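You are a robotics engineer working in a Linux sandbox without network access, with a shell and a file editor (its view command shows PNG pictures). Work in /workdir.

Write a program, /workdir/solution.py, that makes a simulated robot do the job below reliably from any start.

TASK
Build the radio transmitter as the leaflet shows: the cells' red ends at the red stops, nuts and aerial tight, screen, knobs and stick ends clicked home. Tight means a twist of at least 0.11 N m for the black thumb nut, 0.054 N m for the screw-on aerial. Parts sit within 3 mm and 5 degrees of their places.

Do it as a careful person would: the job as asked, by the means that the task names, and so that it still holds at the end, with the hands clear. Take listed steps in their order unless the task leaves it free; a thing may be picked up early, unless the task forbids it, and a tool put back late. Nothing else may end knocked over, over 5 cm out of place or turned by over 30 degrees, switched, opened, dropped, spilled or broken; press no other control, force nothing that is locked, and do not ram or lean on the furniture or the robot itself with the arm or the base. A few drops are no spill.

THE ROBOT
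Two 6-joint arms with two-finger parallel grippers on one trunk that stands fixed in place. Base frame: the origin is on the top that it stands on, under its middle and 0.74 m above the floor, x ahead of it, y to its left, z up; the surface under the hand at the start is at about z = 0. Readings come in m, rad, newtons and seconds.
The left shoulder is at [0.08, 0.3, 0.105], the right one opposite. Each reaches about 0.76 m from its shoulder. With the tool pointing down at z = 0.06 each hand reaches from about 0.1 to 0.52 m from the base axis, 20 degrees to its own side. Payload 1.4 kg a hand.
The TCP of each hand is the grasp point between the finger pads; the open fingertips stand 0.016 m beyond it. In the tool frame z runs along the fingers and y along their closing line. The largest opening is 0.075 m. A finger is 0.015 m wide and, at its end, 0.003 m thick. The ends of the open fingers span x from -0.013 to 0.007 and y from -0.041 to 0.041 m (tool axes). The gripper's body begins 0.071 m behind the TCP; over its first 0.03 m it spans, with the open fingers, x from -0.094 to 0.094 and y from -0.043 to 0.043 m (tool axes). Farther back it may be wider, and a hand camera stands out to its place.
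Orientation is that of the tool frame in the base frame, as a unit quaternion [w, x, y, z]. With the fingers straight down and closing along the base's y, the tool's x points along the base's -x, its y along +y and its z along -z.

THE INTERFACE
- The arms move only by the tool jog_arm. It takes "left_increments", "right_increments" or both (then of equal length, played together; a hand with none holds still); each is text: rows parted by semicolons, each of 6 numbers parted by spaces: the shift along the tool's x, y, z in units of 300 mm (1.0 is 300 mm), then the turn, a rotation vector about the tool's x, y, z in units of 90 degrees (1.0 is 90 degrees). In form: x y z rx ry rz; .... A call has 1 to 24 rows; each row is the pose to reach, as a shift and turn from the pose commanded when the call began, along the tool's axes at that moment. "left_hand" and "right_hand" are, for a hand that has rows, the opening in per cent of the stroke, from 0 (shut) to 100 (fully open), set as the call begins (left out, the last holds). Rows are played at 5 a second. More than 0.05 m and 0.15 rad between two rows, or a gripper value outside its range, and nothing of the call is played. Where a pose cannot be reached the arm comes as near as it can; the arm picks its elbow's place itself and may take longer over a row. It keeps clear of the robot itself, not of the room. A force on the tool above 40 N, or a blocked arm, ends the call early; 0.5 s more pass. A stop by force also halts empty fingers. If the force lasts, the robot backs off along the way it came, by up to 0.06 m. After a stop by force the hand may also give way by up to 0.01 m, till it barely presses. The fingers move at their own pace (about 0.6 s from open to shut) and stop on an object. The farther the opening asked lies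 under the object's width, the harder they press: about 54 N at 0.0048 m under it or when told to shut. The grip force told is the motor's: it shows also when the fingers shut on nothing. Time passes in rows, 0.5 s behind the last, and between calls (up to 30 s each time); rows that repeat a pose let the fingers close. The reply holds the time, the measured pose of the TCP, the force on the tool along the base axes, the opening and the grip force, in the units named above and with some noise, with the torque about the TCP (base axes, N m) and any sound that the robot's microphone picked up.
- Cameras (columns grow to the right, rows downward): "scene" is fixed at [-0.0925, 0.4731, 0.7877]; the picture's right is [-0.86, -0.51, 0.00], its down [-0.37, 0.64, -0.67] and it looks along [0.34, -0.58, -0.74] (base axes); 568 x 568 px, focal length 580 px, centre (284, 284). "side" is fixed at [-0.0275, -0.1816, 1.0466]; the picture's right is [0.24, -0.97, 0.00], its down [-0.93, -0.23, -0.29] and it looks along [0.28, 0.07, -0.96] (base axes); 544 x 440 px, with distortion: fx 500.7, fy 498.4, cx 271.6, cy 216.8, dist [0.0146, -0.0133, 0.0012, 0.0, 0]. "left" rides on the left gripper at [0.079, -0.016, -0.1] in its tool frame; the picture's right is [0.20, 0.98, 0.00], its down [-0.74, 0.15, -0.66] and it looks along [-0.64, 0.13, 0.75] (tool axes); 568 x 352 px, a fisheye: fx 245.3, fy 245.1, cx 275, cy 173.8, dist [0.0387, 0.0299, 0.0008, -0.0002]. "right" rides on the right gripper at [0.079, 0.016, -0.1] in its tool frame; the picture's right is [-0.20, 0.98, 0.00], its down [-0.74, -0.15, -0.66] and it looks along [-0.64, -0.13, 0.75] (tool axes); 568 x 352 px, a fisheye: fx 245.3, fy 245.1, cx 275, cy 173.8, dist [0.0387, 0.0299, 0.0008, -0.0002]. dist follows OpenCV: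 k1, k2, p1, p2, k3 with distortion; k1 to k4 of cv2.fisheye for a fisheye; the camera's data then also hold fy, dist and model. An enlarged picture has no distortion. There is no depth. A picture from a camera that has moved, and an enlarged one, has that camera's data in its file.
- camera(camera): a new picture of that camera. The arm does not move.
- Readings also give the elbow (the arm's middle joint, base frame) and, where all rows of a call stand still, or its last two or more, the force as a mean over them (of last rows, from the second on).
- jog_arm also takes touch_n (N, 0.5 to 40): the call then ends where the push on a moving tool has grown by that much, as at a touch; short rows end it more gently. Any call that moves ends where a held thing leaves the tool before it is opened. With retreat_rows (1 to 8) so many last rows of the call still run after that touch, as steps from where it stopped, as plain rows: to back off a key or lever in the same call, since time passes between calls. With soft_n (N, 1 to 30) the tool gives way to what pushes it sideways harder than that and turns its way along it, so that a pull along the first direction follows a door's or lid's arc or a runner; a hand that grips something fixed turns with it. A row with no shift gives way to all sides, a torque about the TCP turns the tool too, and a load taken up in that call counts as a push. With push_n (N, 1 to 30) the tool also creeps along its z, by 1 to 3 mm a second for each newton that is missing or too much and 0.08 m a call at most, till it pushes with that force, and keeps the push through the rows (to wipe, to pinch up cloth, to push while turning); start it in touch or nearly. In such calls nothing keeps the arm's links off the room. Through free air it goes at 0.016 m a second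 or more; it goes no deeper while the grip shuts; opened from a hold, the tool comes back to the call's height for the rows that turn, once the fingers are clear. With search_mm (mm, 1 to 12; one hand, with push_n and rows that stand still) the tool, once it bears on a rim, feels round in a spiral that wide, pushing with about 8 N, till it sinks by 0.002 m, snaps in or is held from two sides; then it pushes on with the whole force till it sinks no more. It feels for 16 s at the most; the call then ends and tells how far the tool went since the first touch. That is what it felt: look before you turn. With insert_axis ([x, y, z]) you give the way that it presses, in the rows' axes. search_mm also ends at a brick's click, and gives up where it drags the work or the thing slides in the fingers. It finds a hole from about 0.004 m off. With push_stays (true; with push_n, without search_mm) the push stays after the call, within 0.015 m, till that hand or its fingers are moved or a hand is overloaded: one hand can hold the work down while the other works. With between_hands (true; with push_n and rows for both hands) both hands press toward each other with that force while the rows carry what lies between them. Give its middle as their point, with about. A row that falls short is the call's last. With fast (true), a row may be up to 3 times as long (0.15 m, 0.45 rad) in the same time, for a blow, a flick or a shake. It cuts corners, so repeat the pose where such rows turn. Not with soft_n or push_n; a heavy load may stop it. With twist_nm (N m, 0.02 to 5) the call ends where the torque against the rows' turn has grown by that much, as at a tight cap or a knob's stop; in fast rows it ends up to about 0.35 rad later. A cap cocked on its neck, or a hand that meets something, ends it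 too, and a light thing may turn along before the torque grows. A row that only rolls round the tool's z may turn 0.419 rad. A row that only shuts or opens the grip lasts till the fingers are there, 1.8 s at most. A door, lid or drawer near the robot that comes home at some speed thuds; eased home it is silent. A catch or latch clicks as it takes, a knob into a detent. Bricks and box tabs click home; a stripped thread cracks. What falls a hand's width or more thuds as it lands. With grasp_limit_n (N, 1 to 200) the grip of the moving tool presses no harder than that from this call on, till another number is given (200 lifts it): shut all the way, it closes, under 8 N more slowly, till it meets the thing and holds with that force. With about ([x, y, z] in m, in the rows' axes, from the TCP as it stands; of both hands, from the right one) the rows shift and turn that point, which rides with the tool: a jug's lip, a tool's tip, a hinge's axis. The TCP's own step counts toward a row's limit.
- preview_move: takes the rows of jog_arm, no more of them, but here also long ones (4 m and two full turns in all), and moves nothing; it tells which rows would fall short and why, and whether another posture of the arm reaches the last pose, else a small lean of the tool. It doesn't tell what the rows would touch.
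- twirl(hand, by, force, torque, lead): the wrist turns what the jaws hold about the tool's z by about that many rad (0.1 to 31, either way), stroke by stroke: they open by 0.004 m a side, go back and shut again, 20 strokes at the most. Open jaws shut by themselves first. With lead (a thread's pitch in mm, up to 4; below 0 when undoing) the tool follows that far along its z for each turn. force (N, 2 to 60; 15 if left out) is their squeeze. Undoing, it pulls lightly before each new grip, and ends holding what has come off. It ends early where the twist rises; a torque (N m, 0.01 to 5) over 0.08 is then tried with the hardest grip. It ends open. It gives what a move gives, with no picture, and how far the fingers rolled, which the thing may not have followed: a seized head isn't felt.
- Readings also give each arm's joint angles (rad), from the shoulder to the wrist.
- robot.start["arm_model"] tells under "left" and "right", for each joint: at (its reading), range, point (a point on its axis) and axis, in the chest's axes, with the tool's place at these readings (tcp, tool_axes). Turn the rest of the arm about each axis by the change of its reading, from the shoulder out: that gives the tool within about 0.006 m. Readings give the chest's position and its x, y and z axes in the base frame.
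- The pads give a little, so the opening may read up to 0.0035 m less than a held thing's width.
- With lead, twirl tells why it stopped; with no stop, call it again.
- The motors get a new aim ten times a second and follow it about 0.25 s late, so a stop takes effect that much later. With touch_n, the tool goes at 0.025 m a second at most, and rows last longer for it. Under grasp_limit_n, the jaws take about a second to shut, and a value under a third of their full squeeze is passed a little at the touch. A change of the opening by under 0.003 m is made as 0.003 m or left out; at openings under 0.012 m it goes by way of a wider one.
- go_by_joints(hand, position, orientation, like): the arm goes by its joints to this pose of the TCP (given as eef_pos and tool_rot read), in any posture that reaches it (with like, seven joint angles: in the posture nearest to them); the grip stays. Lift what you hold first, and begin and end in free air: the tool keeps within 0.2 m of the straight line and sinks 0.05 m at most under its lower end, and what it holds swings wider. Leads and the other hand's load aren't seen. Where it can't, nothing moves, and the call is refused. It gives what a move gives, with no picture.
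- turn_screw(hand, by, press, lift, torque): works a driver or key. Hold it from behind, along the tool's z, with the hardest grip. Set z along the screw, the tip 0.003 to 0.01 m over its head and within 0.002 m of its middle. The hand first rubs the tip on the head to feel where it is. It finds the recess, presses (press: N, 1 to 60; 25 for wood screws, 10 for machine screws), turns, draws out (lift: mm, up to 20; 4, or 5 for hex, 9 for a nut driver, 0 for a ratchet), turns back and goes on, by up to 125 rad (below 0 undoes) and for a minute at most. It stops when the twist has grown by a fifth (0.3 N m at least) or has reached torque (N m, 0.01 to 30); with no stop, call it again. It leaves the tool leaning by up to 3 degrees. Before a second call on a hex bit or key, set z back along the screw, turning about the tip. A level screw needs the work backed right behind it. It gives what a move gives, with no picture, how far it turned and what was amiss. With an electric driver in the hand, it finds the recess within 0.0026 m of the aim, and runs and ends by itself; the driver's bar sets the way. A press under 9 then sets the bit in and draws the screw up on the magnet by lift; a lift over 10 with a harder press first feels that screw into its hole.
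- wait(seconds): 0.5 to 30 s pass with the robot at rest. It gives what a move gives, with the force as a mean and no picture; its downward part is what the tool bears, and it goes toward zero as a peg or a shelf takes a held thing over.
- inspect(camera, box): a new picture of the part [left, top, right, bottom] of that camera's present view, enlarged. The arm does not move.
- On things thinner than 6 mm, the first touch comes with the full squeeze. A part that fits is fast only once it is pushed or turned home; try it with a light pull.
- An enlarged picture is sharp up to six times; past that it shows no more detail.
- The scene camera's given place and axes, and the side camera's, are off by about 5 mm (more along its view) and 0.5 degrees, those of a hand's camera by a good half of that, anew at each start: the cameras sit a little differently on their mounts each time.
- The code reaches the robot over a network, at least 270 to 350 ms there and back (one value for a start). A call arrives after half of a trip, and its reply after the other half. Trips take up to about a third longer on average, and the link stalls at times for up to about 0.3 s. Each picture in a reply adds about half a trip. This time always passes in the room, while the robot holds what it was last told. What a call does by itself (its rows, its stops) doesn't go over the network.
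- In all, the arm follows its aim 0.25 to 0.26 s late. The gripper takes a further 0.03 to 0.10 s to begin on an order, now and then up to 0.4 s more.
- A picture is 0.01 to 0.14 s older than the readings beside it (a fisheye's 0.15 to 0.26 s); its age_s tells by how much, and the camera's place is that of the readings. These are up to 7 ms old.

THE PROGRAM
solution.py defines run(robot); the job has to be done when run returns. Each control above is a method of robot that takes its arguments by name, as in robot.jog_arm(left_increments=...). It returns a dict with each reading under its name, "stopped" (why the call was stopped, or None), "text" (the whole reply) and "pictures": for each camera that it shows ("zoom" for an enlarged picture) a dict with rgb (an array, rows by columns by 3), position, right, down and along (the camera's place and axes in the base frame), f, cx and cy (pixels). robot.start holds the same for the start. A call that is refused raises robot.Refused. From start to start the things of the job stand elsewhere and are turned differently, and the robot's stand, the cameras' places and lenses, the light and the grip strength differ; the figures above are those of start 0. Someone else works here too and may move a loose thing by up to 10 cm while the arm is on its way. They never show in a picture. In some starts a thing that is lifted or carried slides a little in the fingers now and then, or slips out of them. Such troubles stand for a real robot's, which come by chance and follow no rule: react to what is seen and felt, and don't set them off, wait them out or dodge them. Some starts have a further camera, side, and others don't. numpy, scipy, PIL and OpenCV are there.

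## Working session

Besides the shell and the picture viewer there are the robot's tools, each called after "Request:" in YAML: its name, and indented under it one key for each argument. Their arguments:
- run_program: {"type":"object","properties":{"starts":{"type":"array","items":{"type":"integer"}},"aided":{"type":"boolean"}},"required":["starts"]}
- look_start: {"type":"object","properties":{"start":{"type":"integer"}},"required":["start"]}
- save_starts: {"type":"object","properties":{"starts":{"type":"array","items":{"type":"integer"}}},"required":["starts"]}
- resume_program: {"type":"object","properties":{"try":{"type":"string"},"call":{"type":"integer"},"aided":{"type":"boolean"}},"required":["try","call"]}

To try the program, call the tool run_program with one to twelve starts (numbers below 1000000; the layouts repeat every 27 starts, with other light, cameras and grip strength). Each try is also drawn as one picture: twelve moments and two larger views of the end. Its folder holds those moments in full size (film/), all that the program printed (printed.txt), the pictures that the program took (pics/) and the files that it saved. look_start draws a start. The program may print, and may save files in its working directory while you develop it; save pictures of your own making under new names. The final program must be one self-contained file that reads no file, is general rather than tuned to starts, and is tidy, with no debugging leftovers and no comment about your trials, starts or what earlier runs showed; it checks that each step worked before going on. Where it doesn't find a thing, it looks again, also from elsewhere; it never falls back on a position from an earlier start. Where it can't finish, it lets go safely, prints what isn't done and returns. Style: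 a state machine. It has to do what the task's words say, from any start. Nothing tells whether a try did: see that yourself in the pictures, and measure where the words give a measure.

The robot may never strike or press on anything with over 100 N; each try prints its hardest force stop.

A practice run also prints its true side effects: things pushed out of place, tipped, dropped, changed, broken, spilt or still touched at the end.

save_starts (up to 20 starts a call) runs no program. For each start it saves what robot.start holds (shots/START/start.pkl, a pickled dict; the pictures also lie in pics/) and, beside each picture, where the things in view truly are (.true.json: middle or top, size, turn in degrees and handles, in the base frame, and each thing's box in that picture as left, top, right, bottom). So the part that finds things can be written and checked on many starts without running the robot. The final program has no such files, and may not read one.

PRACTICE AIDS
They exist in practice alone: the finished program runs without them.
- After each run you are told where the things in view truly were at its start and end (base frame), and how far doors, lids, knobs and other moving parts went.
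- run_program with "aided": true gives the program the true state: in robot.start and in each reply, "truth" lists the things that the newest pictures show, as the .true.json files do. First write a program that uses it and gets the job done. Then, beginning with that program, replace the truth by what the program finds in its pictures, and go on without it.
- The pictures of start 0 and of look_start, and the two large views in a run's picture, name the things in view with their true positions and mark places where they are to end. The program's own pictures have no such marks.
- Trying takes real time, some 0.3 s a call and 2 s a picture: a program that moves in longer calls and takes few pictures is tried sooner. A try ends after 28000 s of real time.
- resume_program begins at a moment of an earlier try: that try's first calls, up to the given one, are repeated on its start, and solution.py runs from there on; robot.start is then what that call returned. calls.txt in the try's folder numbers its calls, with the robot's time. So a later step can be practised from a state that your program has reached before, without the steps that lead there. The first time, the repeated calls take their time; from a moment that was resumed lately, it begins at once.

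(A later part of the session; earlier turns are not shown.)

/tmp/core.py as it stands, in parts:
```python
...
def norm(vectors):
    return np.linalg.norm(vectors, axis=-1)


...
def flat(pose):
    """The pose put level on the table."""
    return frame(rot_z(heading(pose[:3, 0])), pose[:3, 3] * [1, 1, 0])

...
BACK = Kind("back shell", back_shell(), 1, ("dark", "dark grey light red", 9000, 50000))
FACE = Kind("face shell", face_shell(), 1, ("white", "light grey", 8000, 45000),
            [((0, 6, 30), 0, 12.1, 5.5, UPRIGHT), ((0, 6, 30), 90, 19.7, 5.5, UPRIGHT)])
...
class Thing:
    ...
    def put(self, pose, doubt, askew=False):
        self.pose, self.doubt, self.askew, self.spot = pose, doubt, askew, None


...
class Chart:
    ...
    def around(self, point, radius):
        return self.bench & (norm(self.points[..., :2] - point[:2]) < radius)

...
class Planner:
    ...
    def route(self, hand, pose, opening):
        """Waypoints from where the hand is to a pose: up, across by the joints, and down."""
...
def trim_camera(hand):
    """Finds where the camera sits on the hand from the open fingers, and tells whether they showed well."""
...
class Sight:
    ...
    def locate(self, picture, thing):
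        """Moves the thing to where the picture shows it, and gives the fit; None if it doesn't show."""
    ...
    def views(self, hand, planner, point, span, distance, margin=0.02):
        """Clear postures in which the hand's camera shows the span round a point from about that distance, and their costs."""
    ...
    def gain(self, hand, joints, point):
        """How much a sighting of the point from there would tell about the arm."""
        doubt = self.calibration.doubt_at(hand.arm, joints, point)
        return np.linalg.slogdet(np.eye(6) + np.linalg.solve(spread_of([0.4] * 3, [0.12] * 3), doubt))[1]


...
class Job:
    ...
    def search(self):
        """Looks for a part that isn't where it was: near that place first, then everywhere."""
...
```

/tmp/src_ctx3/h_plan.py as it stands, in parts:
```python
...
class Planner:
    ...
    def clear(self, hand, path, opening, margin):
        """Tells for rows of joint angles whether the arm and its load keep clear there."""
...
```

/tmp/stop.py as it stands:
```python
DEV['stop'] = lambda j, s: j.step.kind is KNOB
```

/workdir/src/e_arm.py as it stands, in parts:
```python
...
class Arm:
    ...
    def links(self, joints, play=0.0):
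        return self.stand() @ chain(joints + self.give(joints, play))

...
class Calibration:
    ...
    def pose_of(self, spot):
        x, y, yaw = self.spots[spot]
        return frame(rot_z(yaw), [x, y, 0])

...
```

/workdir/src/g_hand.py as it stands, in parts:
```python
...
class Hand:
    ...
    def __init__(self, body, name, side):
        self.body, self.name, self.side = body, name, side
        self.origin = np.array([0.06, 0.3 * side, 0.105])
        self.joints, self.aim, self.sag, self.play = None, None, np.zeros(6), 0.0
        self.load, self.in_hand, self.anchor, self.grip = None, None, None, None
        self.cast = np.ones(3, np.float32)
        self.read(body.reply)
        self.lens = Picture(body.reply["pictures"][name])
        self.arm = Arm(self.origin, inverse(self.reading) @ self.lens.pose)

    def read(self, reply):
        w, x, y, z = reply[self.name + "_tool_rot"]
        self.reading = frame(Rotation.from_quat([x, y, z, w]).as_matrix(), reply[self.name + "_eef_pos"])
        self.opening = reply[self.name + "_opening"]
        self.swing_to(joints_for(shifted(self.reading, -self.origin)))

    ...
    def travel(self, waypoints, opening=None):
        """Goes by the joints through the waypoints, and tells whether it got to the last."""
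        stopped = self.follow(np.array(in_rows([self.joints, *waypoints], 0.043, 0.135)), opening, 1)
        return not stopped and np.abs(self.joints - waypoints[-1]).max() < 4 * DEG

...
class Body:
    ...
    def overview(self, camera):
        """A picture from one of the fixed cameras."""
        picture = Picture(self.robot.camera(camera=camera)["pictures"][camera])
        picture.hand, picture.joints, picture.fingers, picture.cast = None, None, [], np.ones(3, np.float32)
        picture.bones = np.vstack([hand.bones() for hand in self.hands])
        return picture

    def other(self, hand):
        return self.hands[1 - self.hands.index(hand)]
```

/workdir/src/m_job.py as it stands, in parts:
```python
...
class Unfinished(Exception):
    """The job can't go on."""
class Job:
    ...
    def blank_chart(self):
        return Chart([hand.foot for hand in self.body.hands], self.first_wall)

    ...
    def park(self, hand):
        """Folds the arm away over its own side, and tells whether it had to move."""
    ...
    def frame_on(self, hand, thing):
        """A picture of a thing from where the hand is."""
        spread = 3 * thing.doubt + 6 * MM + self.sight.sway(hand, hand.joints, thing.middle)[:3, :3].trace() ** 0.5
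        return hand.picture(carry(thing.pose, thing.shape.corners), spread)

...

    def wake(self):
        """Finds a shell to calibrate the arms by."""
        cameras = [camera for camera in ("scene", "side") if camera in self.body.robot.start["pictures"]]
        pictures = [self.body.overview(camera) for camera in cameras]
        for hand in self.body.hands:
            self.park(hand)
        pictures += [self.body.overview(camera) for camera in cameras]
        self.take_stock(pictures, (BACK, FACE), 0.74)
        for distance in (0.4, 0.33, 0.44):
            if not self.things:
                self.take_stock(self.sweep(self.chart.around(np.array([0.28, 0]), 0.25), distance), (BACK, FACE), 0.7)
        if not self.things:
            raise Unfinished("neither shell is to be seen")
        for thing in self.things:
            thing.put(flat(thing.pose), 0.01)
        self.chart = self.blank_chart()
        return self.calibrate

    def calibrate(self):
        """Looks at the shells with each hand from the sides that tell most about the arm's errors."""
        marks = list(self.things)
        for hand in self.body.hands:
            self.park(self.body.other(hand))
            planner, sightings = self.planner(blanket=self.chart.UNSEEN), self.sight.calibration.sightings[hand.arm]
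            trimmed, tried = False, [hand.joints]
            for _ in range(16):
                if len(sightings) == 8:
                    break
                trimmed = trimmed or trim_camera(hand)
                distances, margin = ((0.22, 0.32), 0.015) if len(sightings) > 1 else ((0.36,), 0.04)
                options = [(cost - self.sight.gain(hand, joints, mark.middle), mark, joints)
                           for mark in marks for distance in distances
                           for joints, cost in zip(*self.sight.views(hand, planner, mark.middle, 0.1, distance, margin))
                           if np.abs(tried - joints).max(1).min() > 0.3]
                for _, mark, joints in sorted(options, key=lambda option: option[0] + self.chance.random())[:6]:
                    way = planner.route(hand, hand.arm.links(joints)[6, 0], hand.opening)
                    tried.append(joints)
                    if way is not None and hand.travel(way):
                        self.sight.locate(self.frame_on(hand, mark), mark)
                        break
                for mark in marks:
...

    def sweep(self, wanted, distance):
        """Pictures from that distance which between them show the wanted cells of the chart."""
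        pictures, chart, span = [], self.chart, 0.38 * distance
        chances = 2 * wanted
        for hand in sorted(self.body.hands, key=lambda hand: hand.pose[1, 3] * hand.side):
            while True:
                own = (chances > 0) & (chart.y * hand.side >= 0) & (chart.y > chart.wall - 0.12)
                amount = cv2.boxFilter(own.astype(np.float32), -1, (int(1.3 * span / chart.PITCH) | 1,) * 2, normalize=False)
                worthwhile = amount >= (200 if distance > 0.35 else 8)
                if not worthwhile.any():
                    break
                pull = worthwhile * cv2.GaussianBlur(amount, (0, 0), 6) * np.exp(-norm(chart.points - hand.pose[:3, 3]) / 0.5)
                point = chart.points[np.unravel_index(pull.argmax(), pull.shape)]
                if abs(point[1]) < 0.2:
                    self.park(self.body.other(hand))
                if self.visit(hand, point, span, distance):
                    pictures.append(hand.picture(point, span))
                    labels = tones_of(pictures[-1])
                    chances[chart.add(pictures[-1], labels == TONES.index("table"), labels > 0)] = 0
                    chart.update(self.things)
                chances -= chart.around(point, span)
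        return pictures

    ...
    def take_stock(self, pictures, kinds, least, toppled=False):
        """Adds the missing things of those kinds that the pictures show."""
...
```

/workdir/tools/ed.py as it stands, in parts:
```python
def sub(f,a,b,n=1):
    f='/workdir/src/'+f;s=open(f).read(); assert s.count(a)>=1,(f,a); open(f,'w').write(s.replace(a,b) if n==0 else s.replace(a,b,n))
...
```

```bash
cd /workdir; export OMP_NUM_THREADS=1 OPENBLAS_NUM_THREADS=1; PYTHONPATH=tools python - <<'E'
from ed import *
s=open('src/m_job.py').read()
a=s.index('    def wake(self):'); b=s.index('    def sweep(self, wanted')
s=s[:a]+'''    def wake(self):
        """Folds the arms away, and looks with the fixed cameras for the shells to calibrate them by."""
        cameras = [camera for camera in ("scene", "side") if camera in self.body.robot.start["pictures"]]
        pictures = [self.body.overview(camera) for camera in cameras]
        for hand in self.body.hands:
            self.park(hand)
        pictures += [self.body.overview(camera) for camera in cameras]
        self.take_marks(pictures, 0.74)
        return self.calibrate

    def take_marks(self, pictures, least):
        """Notes the shells that the pictures show, and nothing else of what was seen with so rough an aim."""
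        self.things.clear()
        self.take_stock(pictures, (BACK, FACE), least)
        for thing in self.things:
            thing.put(flat(thing.pose), 0.01)
        self.chart = self.blank_chart()

    def calibrate(self):
        """Calibrates one arm after the other; where an arm gets too few looks at a shell, the hands seek the shells anew."""
        for hand in self.body.hands:
            sightings = self.sight.calibration.sightings[hand.arm]
            self.look_round(hand, sightings)
            for distance in (0.4, 0.33, 0.44, 0.36):
                if len(sightings) < 6 or not hand.trimmed:
                    self.take_marks(self.sweep(self.chart.around(np.array([0.28, 0]), 0.25), distance), 0.7)
                    self.look_round(hand, sightings)
            if len(sightings) < 3 or not hand.trimmed:
                raise Unfinished("the " + hand.name + " arm can't be calibrated")
        return self.survey

    def look_round(self, hand, sightings):
        """Looks at the shells from the sides that tell most about the arm's errors."""
        self.park(self.body.other(hand))
        planner, marks, tried = self.planner(blanket=self.chart.UNSEEN), self.things, [hand.joints]
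        for _ in range(16):
            hand.trimmed = hand.trimmed or trim_camera(hand)
            distances, margin = ((0.22, 0.32), 0.015) if len(sightings) > 1 else ((0.36,), 0.04)
            options = [(cost - self.sight.gain(hand, joints, mark.middle), mark, joints)
                       for mark in marks for distance in distances
                       for joints, cost in zip(*self.sight.views(hand, planner, mark.middle, 0.1, distance, margin))
                       if np.abs(tried - joints).max(1).min() > 0.3]
            if not options or len(sightings) > 7 and hand.trimmed:
                break
            for _, mark, joints in sorted(options, key=lambda option: option[0] + self.chance.random())[:6]:
                way = planner.route(hand, hand.arm.links(joints)[6, 0], hand.opening)
                tried.append(joints)
                if way is not None and hand.travel(way):
                    self.sight.locate(self.frame_on(hand, mark), mark)
                    break
            for mark in marks:
                mark.pose = flat(mark.pose) if mark.spot is None else self.sight.calibration.pose_of(mark.spot)

'''+s[b:]
open('src/m_job.py','w').write(s)
sub('g_hand.py','''        self.cast = np.ones(3, np.float32)
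        self.read''','''        self.cast, self.trimmed = np.ones(3, np.float32), False
        self.read''')
E
sed -n 135,230p src/e_arm.py; cat tools/fakeall.sh; cat tools/build.sh
```

```text
            excess = np.maximum(joints[:, 3] + max(self.errors[3], 0) - LIMITS[3, 1] + 0.05, 0)
            tilts = Rotation.from_rotvec(-0.5 * excess[:, None] * joint_axes(chain(joints))[3])
            poses[:, :3, :3] = tilts.as_matrix() @ poses[:, :3, :3]
        return joints

    def room(self, joints):
        """How far, in rad, the motors and the links are from a stop."""
        return np.minimum(joint_room(joints), joint_room(joints + self.errors[:6]))

    def rates(self, joints, frames, points):
        """How points that the camera carries along shift and turn with each error."""
        count, tool = len(points), frames[6]
        tips = tool[:, :3, 3] + FINGERTIP * tool[:, :3, 2]
        outer, own = np.tile(np.eye(3)[:, None], (1, count, 1)), tool[:, :3, :3].transpose(2, 0, 1)

        def turning(axes, pivots):
            return np.concatenate([np.cross(axes, points - pivots), axes], 2)

        def shifting(axes):
            return np.concatenate([axes, 0 * axes], 2)

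        by_joints = turning(joint_axes(frames), frames[:6, :, :3, 3])
        return np.concatenate([by_joints, by_joints * weight_torques(chain(joints)).T[..., None], shifting(outer),
                               turning(outer[:2], self.foot), shifting(own), turning(own, tips)]).transpose(1, 2, 0)


class Calibration:
    """Finds the arms' errors from sightings of things that stand upright on the table."""

    def __init__(self, arms):
        self.arms, self.sightings, self.spots = arms, {arm: [] for arm in arms}, []
        self.doubt = np.diag(np.tile(Arm.SPREAD, len(arms)) ** 2)

    def new_spot(self, pose):
        self.spots.append([pose[0, 3], pose[1, 3], heading(pose[:3, 0])])
        return len(self.spots) - 1

    def pose_of(self, spot):
        x, y, yaw = self.spots[spot]
        return frame(rot_z(yaw), [x, y, 0])

    def add(self, arm, joints, play, spot, seen, doubt):
        """Notes a thing's pose and its covariance, both in the camera's frame."""
        self.sightings[arm].append((joints, play, spot, seen, doubt))

    def errors_of(self, arm):
        first = len(Arm.SPREAD) * self.arms.index(arm)
        return np.arange(first, first + len(Arm.SPREAD))

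    def doubt_at(self, arm, joints, point):
        """The covariance of a pose at that point, as the arm's camera would report it."""
        rates = arm.rates(joints, arm.links(joints), point[None])[0]
        return rates @ self.doubt[np.ix_(*[self.errors_of(arm)] * 2)] @ rates.T

    def solve(self, rounds=2):
        shared = len(Arm.SPREAD) * len(self.arms)
        for _ in range(rounds):
            prior = np.r_[np.tile(Arm.SPREAD, len(self.arms)) ** -2, np.ones(3 * len(self.spots))]
            normal, pull = np.diag(prior), np.zeros(len(prior))
            for arm in self.arms:
                own = self.errors_of(arm)
                pull[own] = (Arm.USUAL - arm.errors) * prior[own]
                for spot, rates, weight, miss in self.misses(arm):
                    columns = np.r_[own, shared + 3 * spot + np.arange(3)]
                    rates = np.c_[rates, -np.eye(6)[:, [0, 1, 5]]]
                    weighted = rates.T @ weight / (1 + miss @ weight @ miss / 25)
                    normal[np.ix_(columns, columns)] += weighted @ rates
                    pull[columns] += weighted @ miss
            doubt = np.linalg.inv(normal)
            step, self.doubt = doubt @ pull, doubt[:shared, :shared]
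            for arm in self.arms:
                arm.errors = arm.errors + step[self.errors_of(arm)]
            self.spots = list(np.reshape(self.spots, (-1, 3)) + step[shared:].reshape(-1, 3))

    def misses(self, arm):
        if not self.sightings[arm]:
            return []
        joints, play, spots, seen, doubts = map(np.array, zip(*self.sightings[arm]))
        frames = arm.links(joints, play)
        cameras = frames[6] @ arm.camera()
        poses, standing = cameras @ seen, np.array(self.spots)[spots]
        turns = Rotation.from_rotvec(standing[:, 2:] * UP) * Rotation.from_matrix(poses[:, :3, :3]).inv()
        misses = np.c_[standing * [1, 1, 0] - poses[:, :3, 3], turns.as_rotvec()]
        axes = np.array([both_axes(camera) for camera in cameras])
        weights = np.linalg.inv(axes @ doubts @ axes.transpose(0, 2, 1))
        return zip(spots, arm.rates(joints, frames, poses[:, :3, 3]), weights, misses)
cd /workdir; export OMP_NUM_THREADS=1 OPENBLAS_NUM_THREADS=1
rm -rf /tmp/fake; for s in "$@"; do echo $s; done | xargs -P2 -I{} sh -c 'echo {} $(timeout 200 python tools/fake.py {} | tail -n 3) plans $(grep -c " plan " /tmp/fake/{}/log.txt) $(tail -n1 /tmp/fake/{}/log.txt)'
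#!/bin/bash
# build.sh [extra files]: final = src/[a-y]_*.py only
cd /workdir; cat src/[a-y]_*.py "$@" > solution.py; python -m py_compile solution.py && wc -l solution.py
```

```bash
cd /workdir; export OMP_NUM_THREADS=1 OPENBLAS_NUM_THREADS=1; cat src/[a-y]_*.py > /tmp/core.py; bash tools/build.sh src/z_dev.py; bash tools/fakeall.sh 0 19; echo "DEV['stop']=lambda j,s: s=='choose'" > /tmp/stop.py; bash tools/build.sh src/z_dev.py /tmp/stop.py
```

```text
2770 solution.py
0 plans 27 1142 1735.6 end real 35 cpu 36
19 plans 28 1011 1559.6 end real 36 cpu 37
2771 solution.py
```

Request:
run_program:
  starts: [294,243]
  aided: true

```text
start 294: the program ran to its end; ended at 255 s after 115 calls; force stops 0; side effects: none; picture: runs/032_start294/film.png
truly, at the start (base frame, m): transmitter back shell middle [0.226, 0.129, 0.026], turned 164.0 degrees; transmitter face shell middle [0.434, 0.59, 0.019], turned -11.0 degrees; main board middle [0.22, 0.429, 0.019], turned -170.0 degrees; radio module middle [0.291, -0.257, 0.023], turned -81.0 degrees; red stick gimbal middle [0.278, 0.325, 0.025], turned -79.0 degrees; toggle unit middle [0.343, 0.25, 0.026], turned -24.0 degrees; green round cell middle [0.069, 0.093, 0.009], turned 151.0 degrees; blue stick gimbal middle [0.182, 0.298, 0.025], turned 131.0 degrees; toggle unit middle [0.175, 0.01, 0.026], turned 151.0 degrees; green round cell middle [0.259, -0.1, 0.009], turned -3.0 degrees; display screen middle [0.363, -0.033, 0.01], turned -102.0 degrees; black thumb nut middle [0.475, -0.064, 0.009], turned -73.0 degrees; silver stick end middle [0.219, -0.165, 0.007], turned -81.0 degrees; yellow knob middle [0.403, 0.114, 0.008], turned -155.0 degrees; black thumb nut middle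 [0.415, -0.026, 0.009], turned -169.0 degrees; silver stick end middle [0.221, -0.206, 0.007], turned 128.0 degrees
truly, at the end (base frame, m): transmitter back shell middle [0.226, 0.129, 0.026], turned 164.0 degrees; transmitter face shell middle [0.434, 0.59, 0.019], turned -11.0 degrees; main board middle [0.22, 0.429, 0.019], turned -170.0 degrees; radio module middle [0.291, -0.257, 0.023], turned -81.0 degrees; red stick gimbal middle [0.278, 0.325, 0.025], turned -79.0 degrees; toggle unit middle [0.343, 0.25, 0.026], turned -24.0 degrees; green round cell middle [0.069, 0.093, 0.009], turned 151.0 degrees; blue stick gimbal middle [0.182, 0.298, 0.025], turned 131.0 degrees; toggle unit middle [0.175, 0.01, 0.026], turned 151.0 degrees; green round cell middle [0.259, -0.1, 0.009], turned -3.0 degrees; display screen middle [0.363, -0.033, 0.01], turned -102.0 degrees; black thumb nut middle [0.475, -0.064, 0.009], turned -73.0 degrees; silver stick end middle [0.219, -0.165, 0.007], turned -81.0 degrees; yellow knob middle [0.403, 0.114, 0.008], turned -155.0 degrees; black thumb nut middle [0.415, -0.026, 0.009], turned -169.0 degrees; silver stick end middle [0.221, -0.206, 0.007], turned 128.0 degrees

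start 243: the program ran to its end; ended at 206 s after 95 calls; force stops 0; side effects: none; picture: runs/032_start243/film.png
truly, at the start (base frame, m): transmitter back shell middle [0.172, 0.077, 0.026], turned -153.0 degrees; transmitter face shell middle [0.392, 0.077, 0.019], turned 92.0 degrees; main board middle [0.469, 0.205, 0.019], turned 176.0 degrees; radio module middle [0.347, -0.427, 0.023], turned 154.0 degrees; red stick gimbal middle [0.364, -0.088, 0.025], turned 10.0 degrees; toggle unit middle [0.17, -0.354, 0.026], turned 164.0 degrees; green round cell middle [0.152, -0.281, 0.009], turned 106.0 degrees; blue stick gimbal middle [0.249, 0.284, 0.025], turned -97.0 degrees; toggle unit middle [0.464, -0.289, 0.026], turned -157.0 degrees; green round cell middle [0.298, -0.179, 0.013], turned -95.0 degrees; display screen middle [0.35, -0.168, 0.01], turned -84.0 degrees; black thumb nut middle [0.323, -0.307, 0.009], turned -97.0 degrees; silver stick end middle [0.238, -0.37, 0.007], turned 10.0 degrees; yellow knob middle [0.468, -0.126, 0.008], turned 91.0 degrees; black thumb nut middle [0.26, -0.414, 0.009], turned -72.0 degrees; silver stick end middle [0.172, -0.527, 0.007], turned -44.0 degrees
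truly, at the end (base frame, m): transmitter back shell middle [0.172, 0.077, 0.026], turned -153.0 degrees; transmitter face shell middle [0.392, 0.077, 0.019], turned 92.0 degrees; main board middle [0.469, 0.205, 0.019], turned 176.0 degrees; radio module middle [0.347, -0.427, 0.023], turned 154.0 degrees; red stick gimbal middle [0.364, -0.088, 0.025], turned 10.0 degrees; toggle unit middle [0.17, -0.354, 0.026], turned 164.0 degrees; green round cell middle [0.152, -0.281, 0.009], turned 106.0 degrees; blue stick gimbal middle [0.249, 0.284, 0.025], turned -97.0 degrees; toggle unit middle [0.464, -0.289, 0.026], turned -157.0 degrees; green round cell middle [0.298, -0.179, 0.013], turned -95.0 degrees; display screen middle [0.35, -0.168, 0.01], turned -84.0 degrees; black thumb nut middle [0.323, -0.307, 0.009], turned -97.0 degrees; silver stick end middle [0.238, -0.37, 0.007], turned 10.0 degrees; yellow knob middle [0.468, -0.126, 0.008], turned 91.0 degrees; black thumb nut middle [0.26, -0.414, 0.009], turned -72.0 degrees; silver stick end middle [0.172, -0.527, 0.007], turned -44.0 degrees
```

```bash
cd /workdir; for s in 294 243; do grep -v 'travel\|take_aim' runs/032_start$s/log.txt | cut -c1-130 | awk '/== survey/{print; exit} {print}'; tail -1 runs/032_start$s/log.txt; done; bash tools/build.sh src/z_dev.py
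```

```text
   0    0.0 cwd /workdir/runs/032_start294 []
   0    0.0 == wake board pat 1.00 real 0 cpu 2 mem 161
   8    8.0 find back shell 4 1.9s 0.66 [0.23, 0.125] z1.0
   8    8.0 find face shell 4 0.3s 0.89 [0.425, 0.602] z1.0
   8    8.0 == calibrate board pat 1.00 real 11 cpu 4 mem 215
   9    8.0 trim left 0.928 [-2.53  0.66  3.7   0.04  0.16 -0.01]
  11   16.3  pic 2 locate face shell True 0.862 700 moved [  9.05 -13.35   0.17  -0.55   0.16  -2.69] z 0.2 tilt 0.57
  13   19.9  pic 3 locate face shell True 0.796 700 moved [ 6.04  6.2  -0.17  0.1  -0.03  3.39] z -0.2 tilt 0.10
  16   29.0  pic 4 locate face shell True 0.84 700 moved [ 0.65  0.79 -0.03  0.02  0.05 -0.39] z -0.0 tilt 0.05
  18   32.3  pic 5 locate face shell True 0.738 700 moved [-0.89  0.18  0.86 -0.05  0.01  0.14] z 0.9 tilt 0.05
  20   35.4  pic 6 locate face shell True 0.815 700 moved [-0.63 -0.39  0.39 -0.02 -0.04 -0.1 ] z 0.4 tilt 0.04
  23   43.9  pic 7 locate face shell True 0.708 700 moved [ 0.06  0.58  0.04 -0.    0.08  0.09] z 0.0 tilt 0.08
  25   47.6  pic 8 locate face shell True 0.77 700 moved [ 0.53 -0.85  0.44  0.07  0.01 -0.12] z 0.4 tilt 0.07
  27   50.2  pic 9 locate face shell True 0.746 700 moved [ 0.03 -0.11 -0.03  0.03 -0.01  0.32] z -0.0 tilt 0.03
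  29   55.1 trim right 0.93 [-0.99  1.89 -0.53 -0.28  0.07  0.23]
  31   60.3  pic 11 locate face shell True 0.517 62 moved [  8.05 -11.21 -26.94  -1.19  -2.01  -0.06] z -26.9 tilt 2.34
  33   63.0  pic 12 locate face shell True 0.961 149 moved [-2.93 -2.22  1.04  0.38  0.22  0.54] z 1.0 tilt 0.44
  35   65.9  pic 13 locate face shell False 0.015 27 moved [0. 0. 0. 0. 0. 0.] z 0.0 tilt 0.00
  37   69.0  pic 14 locate face shell False 0.0 0 moved [0. 0. 0. 0. 0. 0.] z 0.0 tilt 0.00
  39   71.6  pic 15 locate face shell False 0.0 0 moved [0. 0. 0. 0. 0. 0.] z 0.0 tilt 0.00
  51   93.0 sweep [16, 17, 18, 19, 20] wall -0.42
  51   93.0 find back shell 5 2.9s 0.77 [0.236, 0.13] z1.0
  51   93.0 find face shell 5 0.6s 0.51 [0.585, 0.254] z1.0
  54  103.8  pic 21 locate back shell True 0.678 700 moved [-15.78   0.86   0.33  -0.06   0.14  -0.46] z 0.3 tilt 0.15
  56  108.1  pic 22 locate back shell True 0.728 700 moved [ 2.39 -1.57  0.25  0.05 -0.14  0.04] z 0.2 tilt 0.15
  59  115.7  pic 23 locate back shell True 0.714 700 moved [ 1.84 -0.16  0.11  0.08  0.13 -0.02] z 0.1 tilt 0.15
  61  120.1  pic 24 locate back shell True 0.727 700 moved [ 0.7   0.79 -0.05 -0.01 -0.08 -0.25] z -0.0 tilt 0.08
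  64  129.6  pic 25 locate back shell True 0.724 700 moved [-1.91 -1.08 -0.09 -0.02  0.01  0.15] z -0.1 tilt 0.03
  66  133.1  pic 26 locate back shell True 0.751 700 moved [ 0.29  0.41 -0.2  -0.01  0.   -0.11] z -0.2 tilt 0.01
  68  137.7  pic 27 locate back shell True 0.747 700 moved [ 0.2  -0.08 -0.08  0.04  0.03  0.05] z -0.1 tilt 0.05
  68  137.7 == survey board pat 1.00 real 149 cpu 17 mem 277
 115  254.3 end real 271 cpu 44
   0    0.0 cwd /workdir/runs/032_start243 []
   0    0.0 == wake board pat 1.00 real 0 cpu 2 mem 160
   8    7.4 find back shell 4 1.4s 0.78 [0.18, 0.085] z1.0 0.70 [0.171, 0.064] z1.0
   8    7.4 find face shell 4 0.0s
   8    7.4 == calibrate board pat 1.00 real 10 cpu 3 mem 219
   9    7.4 trim left 0.894 [-1.06  2.93  3.3   0.35 -0.11 -0.27]
  11   14.2  pic 2 locate back shell True 0.78 700 moved [ 0.8  -3.05 -0.13  0.03 -0.09  1.71] z -0.1 tilt 0.10
  13   17.5  pic 3 locate back shell True 0.737 700 moved [ 3.27 -8.07 -0.31 -0.58  0.1  -2.23] z -0.3 tilt 0.59
  16   26.4  pic 4 locate back shell True 0.741 700 moved [-0.5  -2.    0.14 -0.02 -0.23  0.45] z 0.1 tilt 0.23
  19   35.9  pic 5 locate back shell True 0.776 700 moved [-1.33  0.46  0.54  0.11 -0.16 -0.16] z 0.5 tilt 0.20
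  21   39.7  pic 6 locate back shell True 0.765 700 moved [ 0.39  0.21  0.17  0.04  0.07 -0.25] z 0.2 tilt 0.08
  24   48.9  pic 7 locate back shell True 0.809 700 moved [-0.18 -1.07 -0.36 -0.32 -0.01 -0.  ] z -0.4 tilt 0.32
  27   58.3  pic 8 locate back shell True 0.784 700 moved [ 0.77  0.43  0.09 -0.08 -0.13  0.1 ] z 0.1 tilt 0.15
  29   61.8  pic 9 locate back shell True 0.768 700 moved [ 0.1   0.13  0.42 -0.03 -0.11 -0.03] z 0.4 tilt 0.11
  31   66.3 trim right 0.924 [-0.64  1.1  -4.04 -0.01 -0.06 -0.14]
  33   71.0  pic 11 locate back shell True 0.766 700 moved [-11.6    0.82  -0.04   0.13  -0.21  -0.21] z -0.0 tilt 0.24
  35   77.5  pic 12 locate back shell True 0.773 700 moved [-2.67 -0.13  0.17  0.04 -0.21 -0.12] z 0.2 tilt 0.22
  38   86.1  pic 13 locate back shell True 0.79 700 moved [-0.37 -0.42  0.17 -0.06 -0.05  0.02] z 0.2 tilt 0.08
  42   93.3  pic 14 locate back shell True 0.757 700 moved [ 3.15  1.59 -0.57 -0.06  0.15  0.22] z -0.6 tilt 0.16
  44   99.5  pic 15 locate back shell True 0.802 700 moved [-0.42  0.05  0.47  0.   -0.02  0.  ] z 0.5 tilt 0.02
  46  103.4  pic 16 locate back shell True 0.815 700 moved [-0.09 -0.4   0.36  0.01 -0.1  -0.03] z 0.4 tilt 0.10
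  48  106.7  pic 17 locate back shell True 0.781 700 moved [-0.24  0.26 -0.09  0.02 -0.01 -0.08] z -0.1 tilt 0.03
  50  113.2  pic 18 locate back shell True 0.783 700 moved [-0.49  0.14 -0.27 -0.11 -0.09  0.09] z -0.3 tilt 0.14
  50  113.2 == survey board pat 1.00 real 120 cpu 12 mem 268
  95  205.8 end real 220 cpu 32
2770 solution.py
```

```bash
cd /workdir; export OMP_NUM_THREADS=1 OPENBLAS_NUM_THREADS=1; PYTHONPATH=tools python - <<'E'
from ed import *
sub('m_job.py','''        planner, marks, tried = self.planner(blanket=self.chart.UNSEEN), self.things, [hand.joints]
''','''        planner, tried = self.planner(blanket=self.chart.UNSEEN), [hand.joints]
        marks = [thing for thing in self.things if norm(thing.middle - hand.foot) < 0.8]
''')
E
cat src/[a-y]_*.py > /tmp/core.py; bash tools/build.sh src/z_dev.py; bash tools/fakeall.sh 22 24; ls resume.txt stop.txt drops.txt 2>&1
```

```text
2771 solution.py
24 plans 25 929 1472.2 end real 34 cpu 35
22 plans 31 1089 1756.4 end real 41 cpu 41
ls: cannot access 'resume.txt': No such file or directory
ls: cannot access 'stop.txt': No such file or directory
ls: cannot access 'drops.txt': No such file or directory
```

Request:
run_program:
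  starts: [324,325,327,328,330,331,332,333,334,336,338,321]

```text
start 324: the simulator could not run this start; take another

start 325: the simulator could not run this start; take another

start 327: the simulator could not run this start; take another

start 328: the simulator could not run this start; take another

start 330: the simulator could not run this start; take another

start 331: the program ran to its end; ended at 2088 s after 1028 calls; force stops 0; side effects: none; picture: runs/033_start331/film.png
truly, at the start (base frame, m): transmitter back shell middle [0.262, 0.046, 0.026], turned 5.0 degrees; transmitter face shell middle [0.398, 0.335, 0.019], turned 79.0 degrees; main board middle [0.159, 0.332, 0.019], turned 72.0 degrees; radio module middle [0.545, -0.217, 0.023], turned 22.0 degrees; red stick gimbal middle [0.257, 0.326, 0.025], turned -48.0 degrees; toggle unit middle [0.223, -0.274, 0.026], turned -160.0 degrees; green round cell middle [0.199, -0.099, 0.011], turned -25.0 degrees; blue stick gimbal middle [0.26, 0.438, 0.025], turned -62.0 degrees; toggle unit middle [0.468, 0.059, 0.026], turned -172.0 degrees; green round cell middle [0.294, -0.079, 0.013], turned -102.0 degrees; display screen middle [0.355, -0.146, 0.01], turned -89.0 degrees; black thumb nut middle [0.444, -0.127, 0.009], turned 33.0 degrees; silver stick end middle [0.138, -0.219, 0.007], turned -53.0 degrees; yellow knob middle [0.466, -0.07, 0.008], turned 16.0 degrees; black thumb nut middle [0.324, -0.224, 0.009], turned 13.0 degrees; silver stick end middle [0.293, -0.274, 0.007], turned 126.0 degrees
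truly, at the end (base frame, m): transmitter back shell middle [0.263, 0.048, 0.026], turned 6.0 degrees; transmitter face shell middle [0.263, 0.047, 0.037], turned 5.0 degrees; main board middle [0.266, 0.02, 0.033], turned 6.0 degrees; radio module middle [0.258, 0.098, 0.027], turned -175.0 degrees; red stick gimbal middle [0.219, 0.058, 0.029], turned -85.0 degrees; toggle unit middle [0.317, 0.105, 0.03], turned 6.0 degrees; green round cell middle [0.304, -0.004, 0.02], turned 5.0 degrees; blue stick gimbal middle [0.304, 0.066, 0.029], turned -84.0 degrees; toggle unit middle [0.198, 0.094, 0.03], turned 96.0 degrees; green round cell middle [0.233, -0.011, 0.02], turned 5.0 degrees; display screen middle [0.266, 0.02, 0.026], turned 6.0 degrees; black thumb nut middle [0.189, 0.037, 0.05], turned -119.0 degrees; silver stick end middle [0.219, 0.058, 0.056], turned 64.0 degrees; yellow knob middle [0.319, 0.026, 0.049], turned 43.0 degrees; black thumb nut middle [0.337, 0.052, 0.05], turned -11.0 degrees; silver stick end middle [0.304, 0.066, 0.056], turned -40.0 degrees

start 332: the simulator could not run this start; take another

start 333: the simulator could not run this start; take another

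start 334: the simulator could not run this start; take another

start 336: the simulator could not run this start; take another

start 338: the program ran to its end; ended at 1974 s after 976 calls; force stops 0; side effects: none; picture: runs/033_start338/film.png
truly, at the start (base frame, m): transmitter back shell middle [0.171, 0.134, 0.026], turned -14.0 degrees; transmitter face shell middle [0.274, 0.333, 0.019], turned 81.0 degrees; main board middle [0.288, 0.585, 0.019], turned 131.0 degrees; radio module middle [0.446, 0.086, 0.023], turned -27.0 degrees; red stick gimbal middle [0.435, 0.524, 0.025], turned -123.0 degrees; toggle unit middle [0.372, 0.104, 0.026], turned 176.0 degrees; green round cell middle [0.236, -0.125, 0.009], turned 168.0 degrees; blue stick gimbal middle [0.412, 0.44, 0.025], turned -144.0 degrees; toggle unit middle [0.217, -0.181, 0.026], turned 110.0 degrees; green round cell middle [0.266, -0.012, 0.013], turned -96.0 degrees; display screen middle [0.345, -0.006, 0.01], turned -86.0 degrees; black thumb nut middle [0.48, -0.056, 0.009], turned -61.0 degrees; silver stick end middle [0.193, -0.243, 0.007], turned 160.0 degrees; yellow knob middle [0.393, 0.141, 0.008], turned -142.0 degrees; black thumb nut middle [0.468, -0.103, 0.009], turned 91.0 degrees; silver stick end middle [0.32, -0.331, 0.007], turned -29.0 degrees
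truly, at the end (base frame, m): transmitter back shell middle [0.172, 0.134, 0.026], turned -14.0 degrees; transmitter face shell middle [0.171, 0.133, 0.037], turned -14.0 degrees; main board middle [0.165, 0.107, 0.033], turned -14.0 degrees; radio module middle [0.185, 0.183, 0.027], turned 164.0 degrees; red stick gimbal middle [0.135, 0.158, 0.029], turned -105.0 degrees; toggle unit middle [0.128, 0.2, 0.03], turned -104.0 degrees; blue stick gimbal middle [0.216, 0.138, 0.029], turned 165.0 degrees; toggle unit middle [0.244, 0.169, 0.03], turned 76.0 degrees; green round cell middle [0.124, 0.089, 0.02], turned -14.0 degrees; display screen middle [0.165, 0.107, 0.026], turned -14.0 degrees; black thumb nut middle [0.099, 0.149, 0.05], turned -63.0 degrees; silver stick end middle [0.135, 0.158, 0.056], turned -8.0 degrees; yellow knob middle [0.113, 0.12, 0.049], turned -177.0 degrees; black thumb nut middle [0.244, 0.112, 0.05], turned 158.0 degrees; silver stick end middle [0.216, 0.138, 0.056], turned -75.0 degrees; yellow knob middle [0.217, 0.094, 0.049], turned -64.0 degrees

start 321: the simulator could not run this start; take another
```

```bash
cd /workdir; ls -d runs/033*; for d in runs/033*; do echo $d $(ls $d | tr '\n' ' '); tail -n 3 $d/log.txt 2>/dev/null | cut -c1-170; done; df -h /workdir /tmp | cat; free -m; du -sh runs; uptime
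```

```text
runs/033_start321
runs/033_start324
runs/033_start325
runs/033_start327
runs/033_start328
runs/033_start330
runs/033_start331
runs/033_start332
runs/033_start333
runs/033_start334
runs/033_start336
runs/033_start338
runs/033_start321 chart037.png ck fits log.txt pics printed.txt solution.py
 741 1357.7 == set_down stick end pat 0.92 real 2129 cpu 99 mem 352
 743 1367.6    travel right 8 q [ 0.78  0.19  2.19  1.03 -0.61  0.95] left [-0.2   0.06  0.8   0.09 -0.09  0.05]
 744 1367.6  pic 146 load stick end True 0.657 off [ 0.64  0.11 -0.57 -0.15  0.6   0.01] 
runs/033_start324 chart033.png chart040.png ck fits log.txt pics printed.txt solution.py
 729 1429.8  pic 130 locate knob True 0.654 447 moved [-1.76  1.26 -0.01  0.   -0.09  0.25] z 1.1 tilt 0.19
 729 1429.8 merit 0.77
 729 1429.8 == grasp knob pat 0.97 real 3977 cpu 269 mem 335
runs/033_start325 chart037.png chart043.png chart050.png chart143.png chart148.png ck fits log.txt pics printed.txt solution.py
 712 1350.7    travel left 1 q [ 0.66  0.32  1.76  0.09  0.85 -1.83] left [-0.24 -1.55  0.57 -0.07 -0.14 -0.35]
 714 1354.2    travel left 1 q [ 0.58 -0.1   1.74  0.78 -0.23 -1.82] left [-0.17  1.15 -1.69 -0.2   0.28  0.24]
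 716 1358.5    travel left 1 q [ 0.41 -0.23  1.88  0.96  0.3  -1.49] left [ 0.25  0.26 -0.6  -0.26  0.15 -0.12]
runs/033_start327 chart036.png chart045.png chart101.png ck fits log.txt pics printed.txt solution.py
 730 1406.5  pic 141 locate stick end True 0.62 247 moved [ 0.45 -0.3   0.2   0.02 -0.04  3.15] z -0.0 tilt 0.01
 730 1406.5 merit 0.666
 730 1406.5 == grasp stick end pat 0.90 real 4224 cpu 292 mem 348
runs/033_start328 chart036.png ck fits log.txt pics printed.txt solution.py
 770 1457.9 == choose knob pat 1.00 real 4283 cpu 284 mem 354
 770 1457.9 plan knob [ 0.42 -0.25  0.01] 2 0.0s [('right', 0, '', 18, 32, 0.01, array([ 0.42, -0.25,  0.  ])), ('right', 0, '', 18, 32, 1.0, array([0.13, 0.17, 0.04]))]
 770 1457.9 == approach knob pat 0.97 real 4283 cpu 284 mem 354
runs/033_start330 chart040.png chart062.png ck fits log.txt pics printed.txt solution.py
 746 1362.4  pic 137 locate face shell True 0.626 384 moved [ 1.05  0.23  0.12 -0.02 -0.14  0.28] z 18.3 tilt 0.14
 746 1362.4    seated? stick end 0.806 [-0.32 -0.02  1.39 -0.22  0.18  0.46]
 746 1362.4 == choose stick end pat 1.00 real 4257 cpu 289 mem 325
runs/033_start331 calls.txt chart042.png chart113.png chart154.png ck film film.png fits log.txt pics printed.txt solution.py
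1027 2083.1 == withdraw  pat 1.00 real 5266 cpu 303 mem 355
1028 2087.4    travel left 3 q [ 0.72 -0.21  1.66  1.24 -0.01  0.02] left [ 4.06 -5.14  1.18 -0.86  0.02 -0.36]
1028 2087.4 end real 5269 cpu 303
runs/033_start332 chart035.png chart045.png chart061.png chart087.png ck fits log.txt pics printed.txt solution.py
 757 1427.9 == choose knob pat 1.00 real 4302 cpu 321 mem 381
 757 1427.9 plan knob [0.47 0.01 0.01] 1 0.4s [('left', -20, '', 18, 32, 0.22, array([0.47, 0.01, 0.  ])), ('left', -20, '', 18, 32, 0.11, array([0.1 , 0.07, 0.  ]))]
 757 1427.9 == approach knob pat 0.97 real 4302 cpu 322 mem 381
runs/033_start333 chart035.png chart042.png ck fits log.txt pics printed.txt solution.py
 692 1362.3 == choose stick end pat 1.00 real 2078 cpu 80 mem 350
 692 1362.3 plan stick end [ 0.22 -0.2   0.01] 1 212.2s [('right', -90, '', 14, 28, 0.04, array([ 0.21, -0.2 ,  0.01])), ('right', -90, '', 14, 28, 0.01, array([ 0.12, -0
 692 1362.3 == approach stick end pat 0.97 real 4261 cpu 293 mem 350
runs/033_start334 chart034.png chart045.png ck fits log.txt pics printed.txt solution.py
 719 1345.0 == choose stick end pat 0.95 real 4301 cpu 307 mem 335
 719 1345.0 plan stick end [0.14 0.12 0.01] 2 0.0s [('left', 0, '', 14, 28, 0.0, array([0.14, 0.12, 0.  ])), ('left', 0, '', 14, 28, 0.12, array([0.31, 0.09, 0.04]))]
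 719 1345.0 == approach stick end pat 0.92 real 4301 cpu 307 mem 335
runs/033_start336 chart037.png ck fits log.txt pics printed.txt solution.py
 676 1304.7    glide [ 0.  0. 25.] left [ 0.42  0.08  0.46  0.01  0.1  -0.11]
 677 1304.7  pic 129 load stick end True 0.728 off [ 0.06 -0.02  0.21  0.22  0.46 -0.  ] 
 677 1304.7 == carry stick end pat 0.90 real 2126 cpu 82 mem 335
runs/033_start338 calls.txt chart036.png chart048.png chart057.png ck film film.png fits log.txt pics printed.txt solution.py
 975 1969.3 == withdraw  pat 1.00 real 5094 cpu 312 mem 366
 976 1973.5    travel left 3 q [ 0.69 -0.19  1.63  1.25 -0.01 -0.  ] left [-3.58 -1.75 -0.94 -0.32 -0.22  0.12]
 976 1973.5 end real 5098 cpu 313
Filesystem      Size  Used Avail Use% Mounted on
/dev/vda        252G   26G   56G  32% /
/dev/vda        252G   26G   56G  32% /
               total        used        free      shared  buff/cache   available
Mem:            3984         417        2802          13        1041        3567
Swap:              0           0           0
24G	runs
 11:02:19 up 18:46,  0 users,  load average: 0.63, 0.83, 6.81
```

```bash
cd /workdir; dmesg 2>/dev/null | grep -i 'oom\|killed' | tail -5 | cut -c1-200; for d in runs/033*; do python - $d <<'E'
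import sys,re
last=None
for l in open(sys.argv[1]+'/log.txt'):
    m=re.search(r'real (\d+) cpu (\d+) mem (\d+)',l)
    if m:
        v=list(map(int,m.groups()))
        if last and v[0]-last[0]>600: print(sys.argv[1],'jump',last,v)
        last=v
E
done; python tools/sumlog.py 033 | sed 's/\(!orc\)\+/!orc/g' | cut -c1-900
```

```text
runs/033_start324 jump [2100, 83, 335] [3977, 269, 335]
runs/033_start327 jump [2090, 84, 348] [4224, 292, 348]
runs/033_start328 jump [2105, 74, 354] [4283, 284, 354]
runs/033_start330 jump [2073, 82, 325] [4257, 289, 325]
runs/033_start331 jump [2105, 85, 355] [3359, 202, 355]
runs/033_start331 jump [3359, 202, 355] [4311, 285, 355]
runs/033_start332 jump [2137, 107, 381] [4302, 321, 381]
runs/033_start333 jump [2078, 80, 350] [4261, 293, 350]
runs/033_start334 jump [2096, 96, 335] [4301, 307, 335]
runs/033_start338 jump [2076, 89, 363] [4258, 296, 363]
033_start321 0:board [wake][calibrate][survey] | 93:board cagCAIk(0.9) | 114:screen cagdcagCAIPk(0.4) | 165:cell cagCAIk(5.3) | 190:cell cagdcagCAIk(4.9) | 235:toggle cagCAIk(0.8) | 263:toggle cagCAIk(1.3) | 288:module cagCAIk(0.6) | 313:red gim cagCAIk(0.7) | 339:blue gi cagCAIk(0.7) | 367:face sh cagCAIk(1.0) | 400:thumb n cagdcagCAISrTk(3.4) | 489:thumb n cagdcagCAISrTk(4.1) | 586:knob cagCAIPk(-0.4) | 616:knob cagCAIPk(-0.4) | 649:stick e cacagdcagCAIPk(-0.8) | 705:stick e cacagdcagd
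    
033_start324 0:board [wake][calibrate][survey] | 84:board cagCAIk(0.7) | 113:screen ca?[search]cagCAIPk(-5.0) | 150:cell cagCAI[put_aside]dcagCAIk(7.6) | 206:cell c!orcagc!orcag?Ld?LcagCAIk(5.2) | 292:toggle cagCAIk(0.1) | 328:toggle cagCAIk(0.8) | 354:module cagCAIk(1.2) | 378:red gim cagCAIk(0.2) | 402:blue gi cagCAIk(0.6) | 432:face sh cagC!nogo!nogoAIk(2.7)??{0.86 0.8 -2.3 1.3 0.8 0.6 -0.1}??{0.70 0.6 -2.4 1.5 0.8 0.5 -0.1}?{0.74 0.7 -2.5 1.3 0.5 0.5 0.1}cagCAIk(0.6) | 515:thumb n cagdcagCAISrTk(2.8) | 613:thumb n cagdcagCAISrTk(1.9) | 723:knob cag
    
033_start325 0:board [wake][calibrate][survey]!nogo!nogo | 120:board c!orcagCAIk(0.7) | 147:screen cagCAIPk(-3.8) | 178:cell cagCAIk(5.6) | 203:cell cagCAIk(5.7) | 233:toggle cagCAIk(1.1) | 258:toggle cagCAIk(0.6) | 286:module cagCAIk(0.7) | 312:red gim cagdcagCAIk(0.5) | 360:blue gi cagCAIk(0.5) | 383:face sh cagCAIk(0.6) | 412:thumb n cagdcagCAISrTk(2.2) | 507:thumb n cagCAISrTk(3.4) | 584:knob cagCAIPk(-1.6) | 616:knob cagCAIPk(-2.8) | 644:stick e c!noplanagdcagCAIPk(-0.9) | 694:stick e c!noplan[reconsider]?[search]
    
033_start327 0:board [wake][calibrate][survey] | 110:board cagCAIk(0.7) | 134:screen cagCAIPk(0.2) | 162:cell cagCAIk(4.2){0.87 0.1 1.4 0.5 0.4 0.3 -0.0} | 198:cell cagCAIk(4.7) | 224:toggle cagCAIk(0.5) | 251:toggle cagCAIk(0.7) | 286:module cagCAIk(0.2) | 313:red gim c!orcagCAIk(0.6) | 346:blue gi cagCAIk(0.7) | 370:face sh cagCAIk(0.5) | 406:thumb n cagca?[search]cagdcagCAISrTk(3.2) | 517:thumb n cagCAISrTk(1.1) | 597:knob cagCAIPk(-0.3) | 625:knob cagdcagCAIPk(-0.9) | 675:stick e cacagdcagdcag
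    
033_start328 0:board [wake][calibrate][survey] | 86:board cagCAIk(0.3) | 114:screen cagCAIP[retry](0.3)CAIP[retry](0.6)[put_aside]dcagCAIPk(0.6) | 213:cell cagCAIk(4.4) | 238:cell cagdcagCAIk(6.0) | 285:toggle cagCAIk(1.2) | 320:toggle cagCAIk(0.8) | 346:module c!orcagCAIk(0.7) | 384:red gim cagCAIk(0.4) | 413:blue gi cagCAIk(0.6) | 441:face sh cagCAIk(1.0) | 475:thumb n cagCAISrTk(0.2) | 630:thumb n cagdcagCAISrTk(0.5) | 738:knob cagCAIPk(-3.8) | 770:knob ca
    
033_start330 0:board [wake][calibrate][survey] | 98:board cagCAIk(0.5) | 125:screen cagCAIPk(-0.9) | 155:cell cagCAIk(4.8) | 181:cell cagdcagC!STOP232[recover][search]cagCAIk(3.9){0.92 -0.6 1.3 0.4 0.2 0.8 -0.0} | 265:toggle cagCAIk(0.3) | 294:toggle cagCAIk(1.0) | 325:module cagCAIk(0.9) | 354:red gim cagCAIk(0.2) | 381:blue gi cagCAIk(0.7) | 412:face sh cagCAIk(0.2) | 449:thumb n cagCAISrTk(4.2) | 528:thumb n cagCAISrTk(1.2){0.72 1.4 -1.0 -0.2 -1.4 1.8 0.4} | 604:knob cagCAIPk(-1.6) | 646:knob cagCAIPk(-1.8) | 677:stick e cagdcagdcagCAIPk(-1.9) | 746:stick e c
    
033_start331 0:board [wake][calibrate][survey] | 102:board c!orcagdcagCAIk(-0.1) | 154:screen cagCAIPk(-1.4) | 190:cell cagCAIk(4.9) | 226:cell cagCAIk(4.6) | 252:toggle cagCAIk(0.6) | 289:toggle cagCAIk(0.7) | 321:module cagdcagCAIk(1.0) | 370:red gim cagCAIk(0.4) | 396:blue gi cagCAIk(0.6) | 426:face sh cagC!nogoAIk(1.1) | 458:thumb n cagca?[search]cagdcagdcagCAISrTk(1.3) | 594:thumb n cagdcagCAISrTk(-1.7) | 692:knob cagCAIPk(-3.1) | 721:knob cagCAIPk(-3.2) | 752:stick e c!orcagdcagd!STOP798[recover][search]cagCAIPk(-1.6) | 835:stick e cagdcagdcagCAIPk(-2.1) | 908:aerial cagdcagdcagCAISrTk(3.6) | 1027: c[withdraw] 1028 2087.4 end real 5269 cpu 303
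    
033_start332 0:board [wake][calibrate][survey] | 141:board c[search]cagCAIk(0.2) | 227:screen cagCAIPk(0.1) | 256:cell cagdcagCAIk(5.0) | 306:cell cagCAIk(5.3) | 331:toggle cagCAIk(-0.2) | 361:toggle cagdcagCAIk(0.5) | 411:module cagCAIk(1.2) | 441:red gim cagCAIk(0.6) | 468:blue gi cagCAIk(0.6) | 499:face sh cagCAIk(1.1){0.84 -0.9 -1.4 0.4 -0.0 -0.1 0.5} | 532:thumb n cagCAISrTk(2.7) | 608:thumb n cagdcagCA[retry](13.4)CAISrTk(6.4) | 724:knob cagCAIPk(-1.1) | 757:knob ca
    
033_start333 0:board [wake][calibrate][survey] | 99:board cagCAIk(0.4) | 125:screen cagCAIPk(-1.8) | 155:cell cagCAIk(5.4) | 182:cell cagdcagCAIk(6.1) | 236:toggle cagCAIk(0.3) | 271:toggle cagCAIk(0.8) | 300:module cagdcagCAIk(0.4) | 351:red gim cagCAIk(0.3) | 376:blue gi cagCAIk(0.4) | 406:face sh cagCAIk(0.4) | 439:thumb n cagCAISrTk(0.7) | 516:thumb n cagdcagCAISrTk(2.3) | 607:knob cagCAIPk(-4.8) | 641:knob cagdcagCAIPk(-2.2) | 692:stick e ca
    
033_start334 0:board [wake][calibrate][survey] | 106:board cagCAIk(0.3) | 135:screen cagCAIPk(-2.6) | 166:cell cagCAIk(7.7) | 190:cell cagCAIk(5.0) | 216:toggle cagCAIk(0.6) | 253:toggle cagCAIk(0.4) | 290:module cagdcagCAIk(1.1) | 338:red gim cagCAIk(0.3) | 367:blue gi cagCAIk(0.3) | 392:face sh cagCAIk(0.9) | 428:thumb n cagdcagCAISrTk(2.4) | 521:thumb n cagCAISrTk(1.9) | 616:knob cagCAIPk(-3.3) | 646:knob cagCAIPk(-2.3) | 676:stick e cagdcagdca
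    
033_start336 0:board [wake][calibrate][survey] | 87:board cagCAIk(0.3) | 111:screen cagCAIPk(-2.1) | 139:cell cagCAIk(4.8) | 167:cell cagCAIk(5.0) | 195:toggle cagCAIk(0.4) | 220:toggle cagCAIk(0.5) | 256:module cagCAIk(0.6) | 288:red gim cagCAIk(0.2) | 315:blue gi cagCAIk(0.5) | 341:face sh cagCAIk(0.6) | 372:thumb n cagdcagCAISrTk(2.9) | 470:thumb n cagCAISrTrTk(1.5) | 561:knob cagCAIPk(-2.4) | 593:knob cagCAIPk(-2.1) | 621:stick e cacagdcagdcagC
    
033_start338 0:board [wake][calibrate][survey] | 136:board cagCAIk(0.4) | 167:screen cagCAIPk(-0.7) | 196:cell cagCAIk(6.3) | 224:cell cagCAIk(4.6) | 257:toggle ca!orccagCAIk(0.9) | 292:toggle cagCAIk(1.0) | 335:module cagCAIk(0.5) | 367:red gim cagCAIk(0.6) | 395:blue gi cagCAIk(0.2) | 427:face sh cagCAIk(1.0) | 458:thumb n cagdcagCAISrTk(0.9) | 564:thumb n cagdcagCAISrTk(4.5) | 662:knob cagCAIPk(-0.6) | 697:knob cagCAIPk(-3.4) | 729:stick e cacagdcagdcagCAIPk(-1.0) | 818:stick e cacagdcagCAIPk(-0.8) | 875:aerial cagdcagCAISrTk(2.6) | 975: c[withdraw] 976 1973.5 end real 5098 cpu 313
    
```

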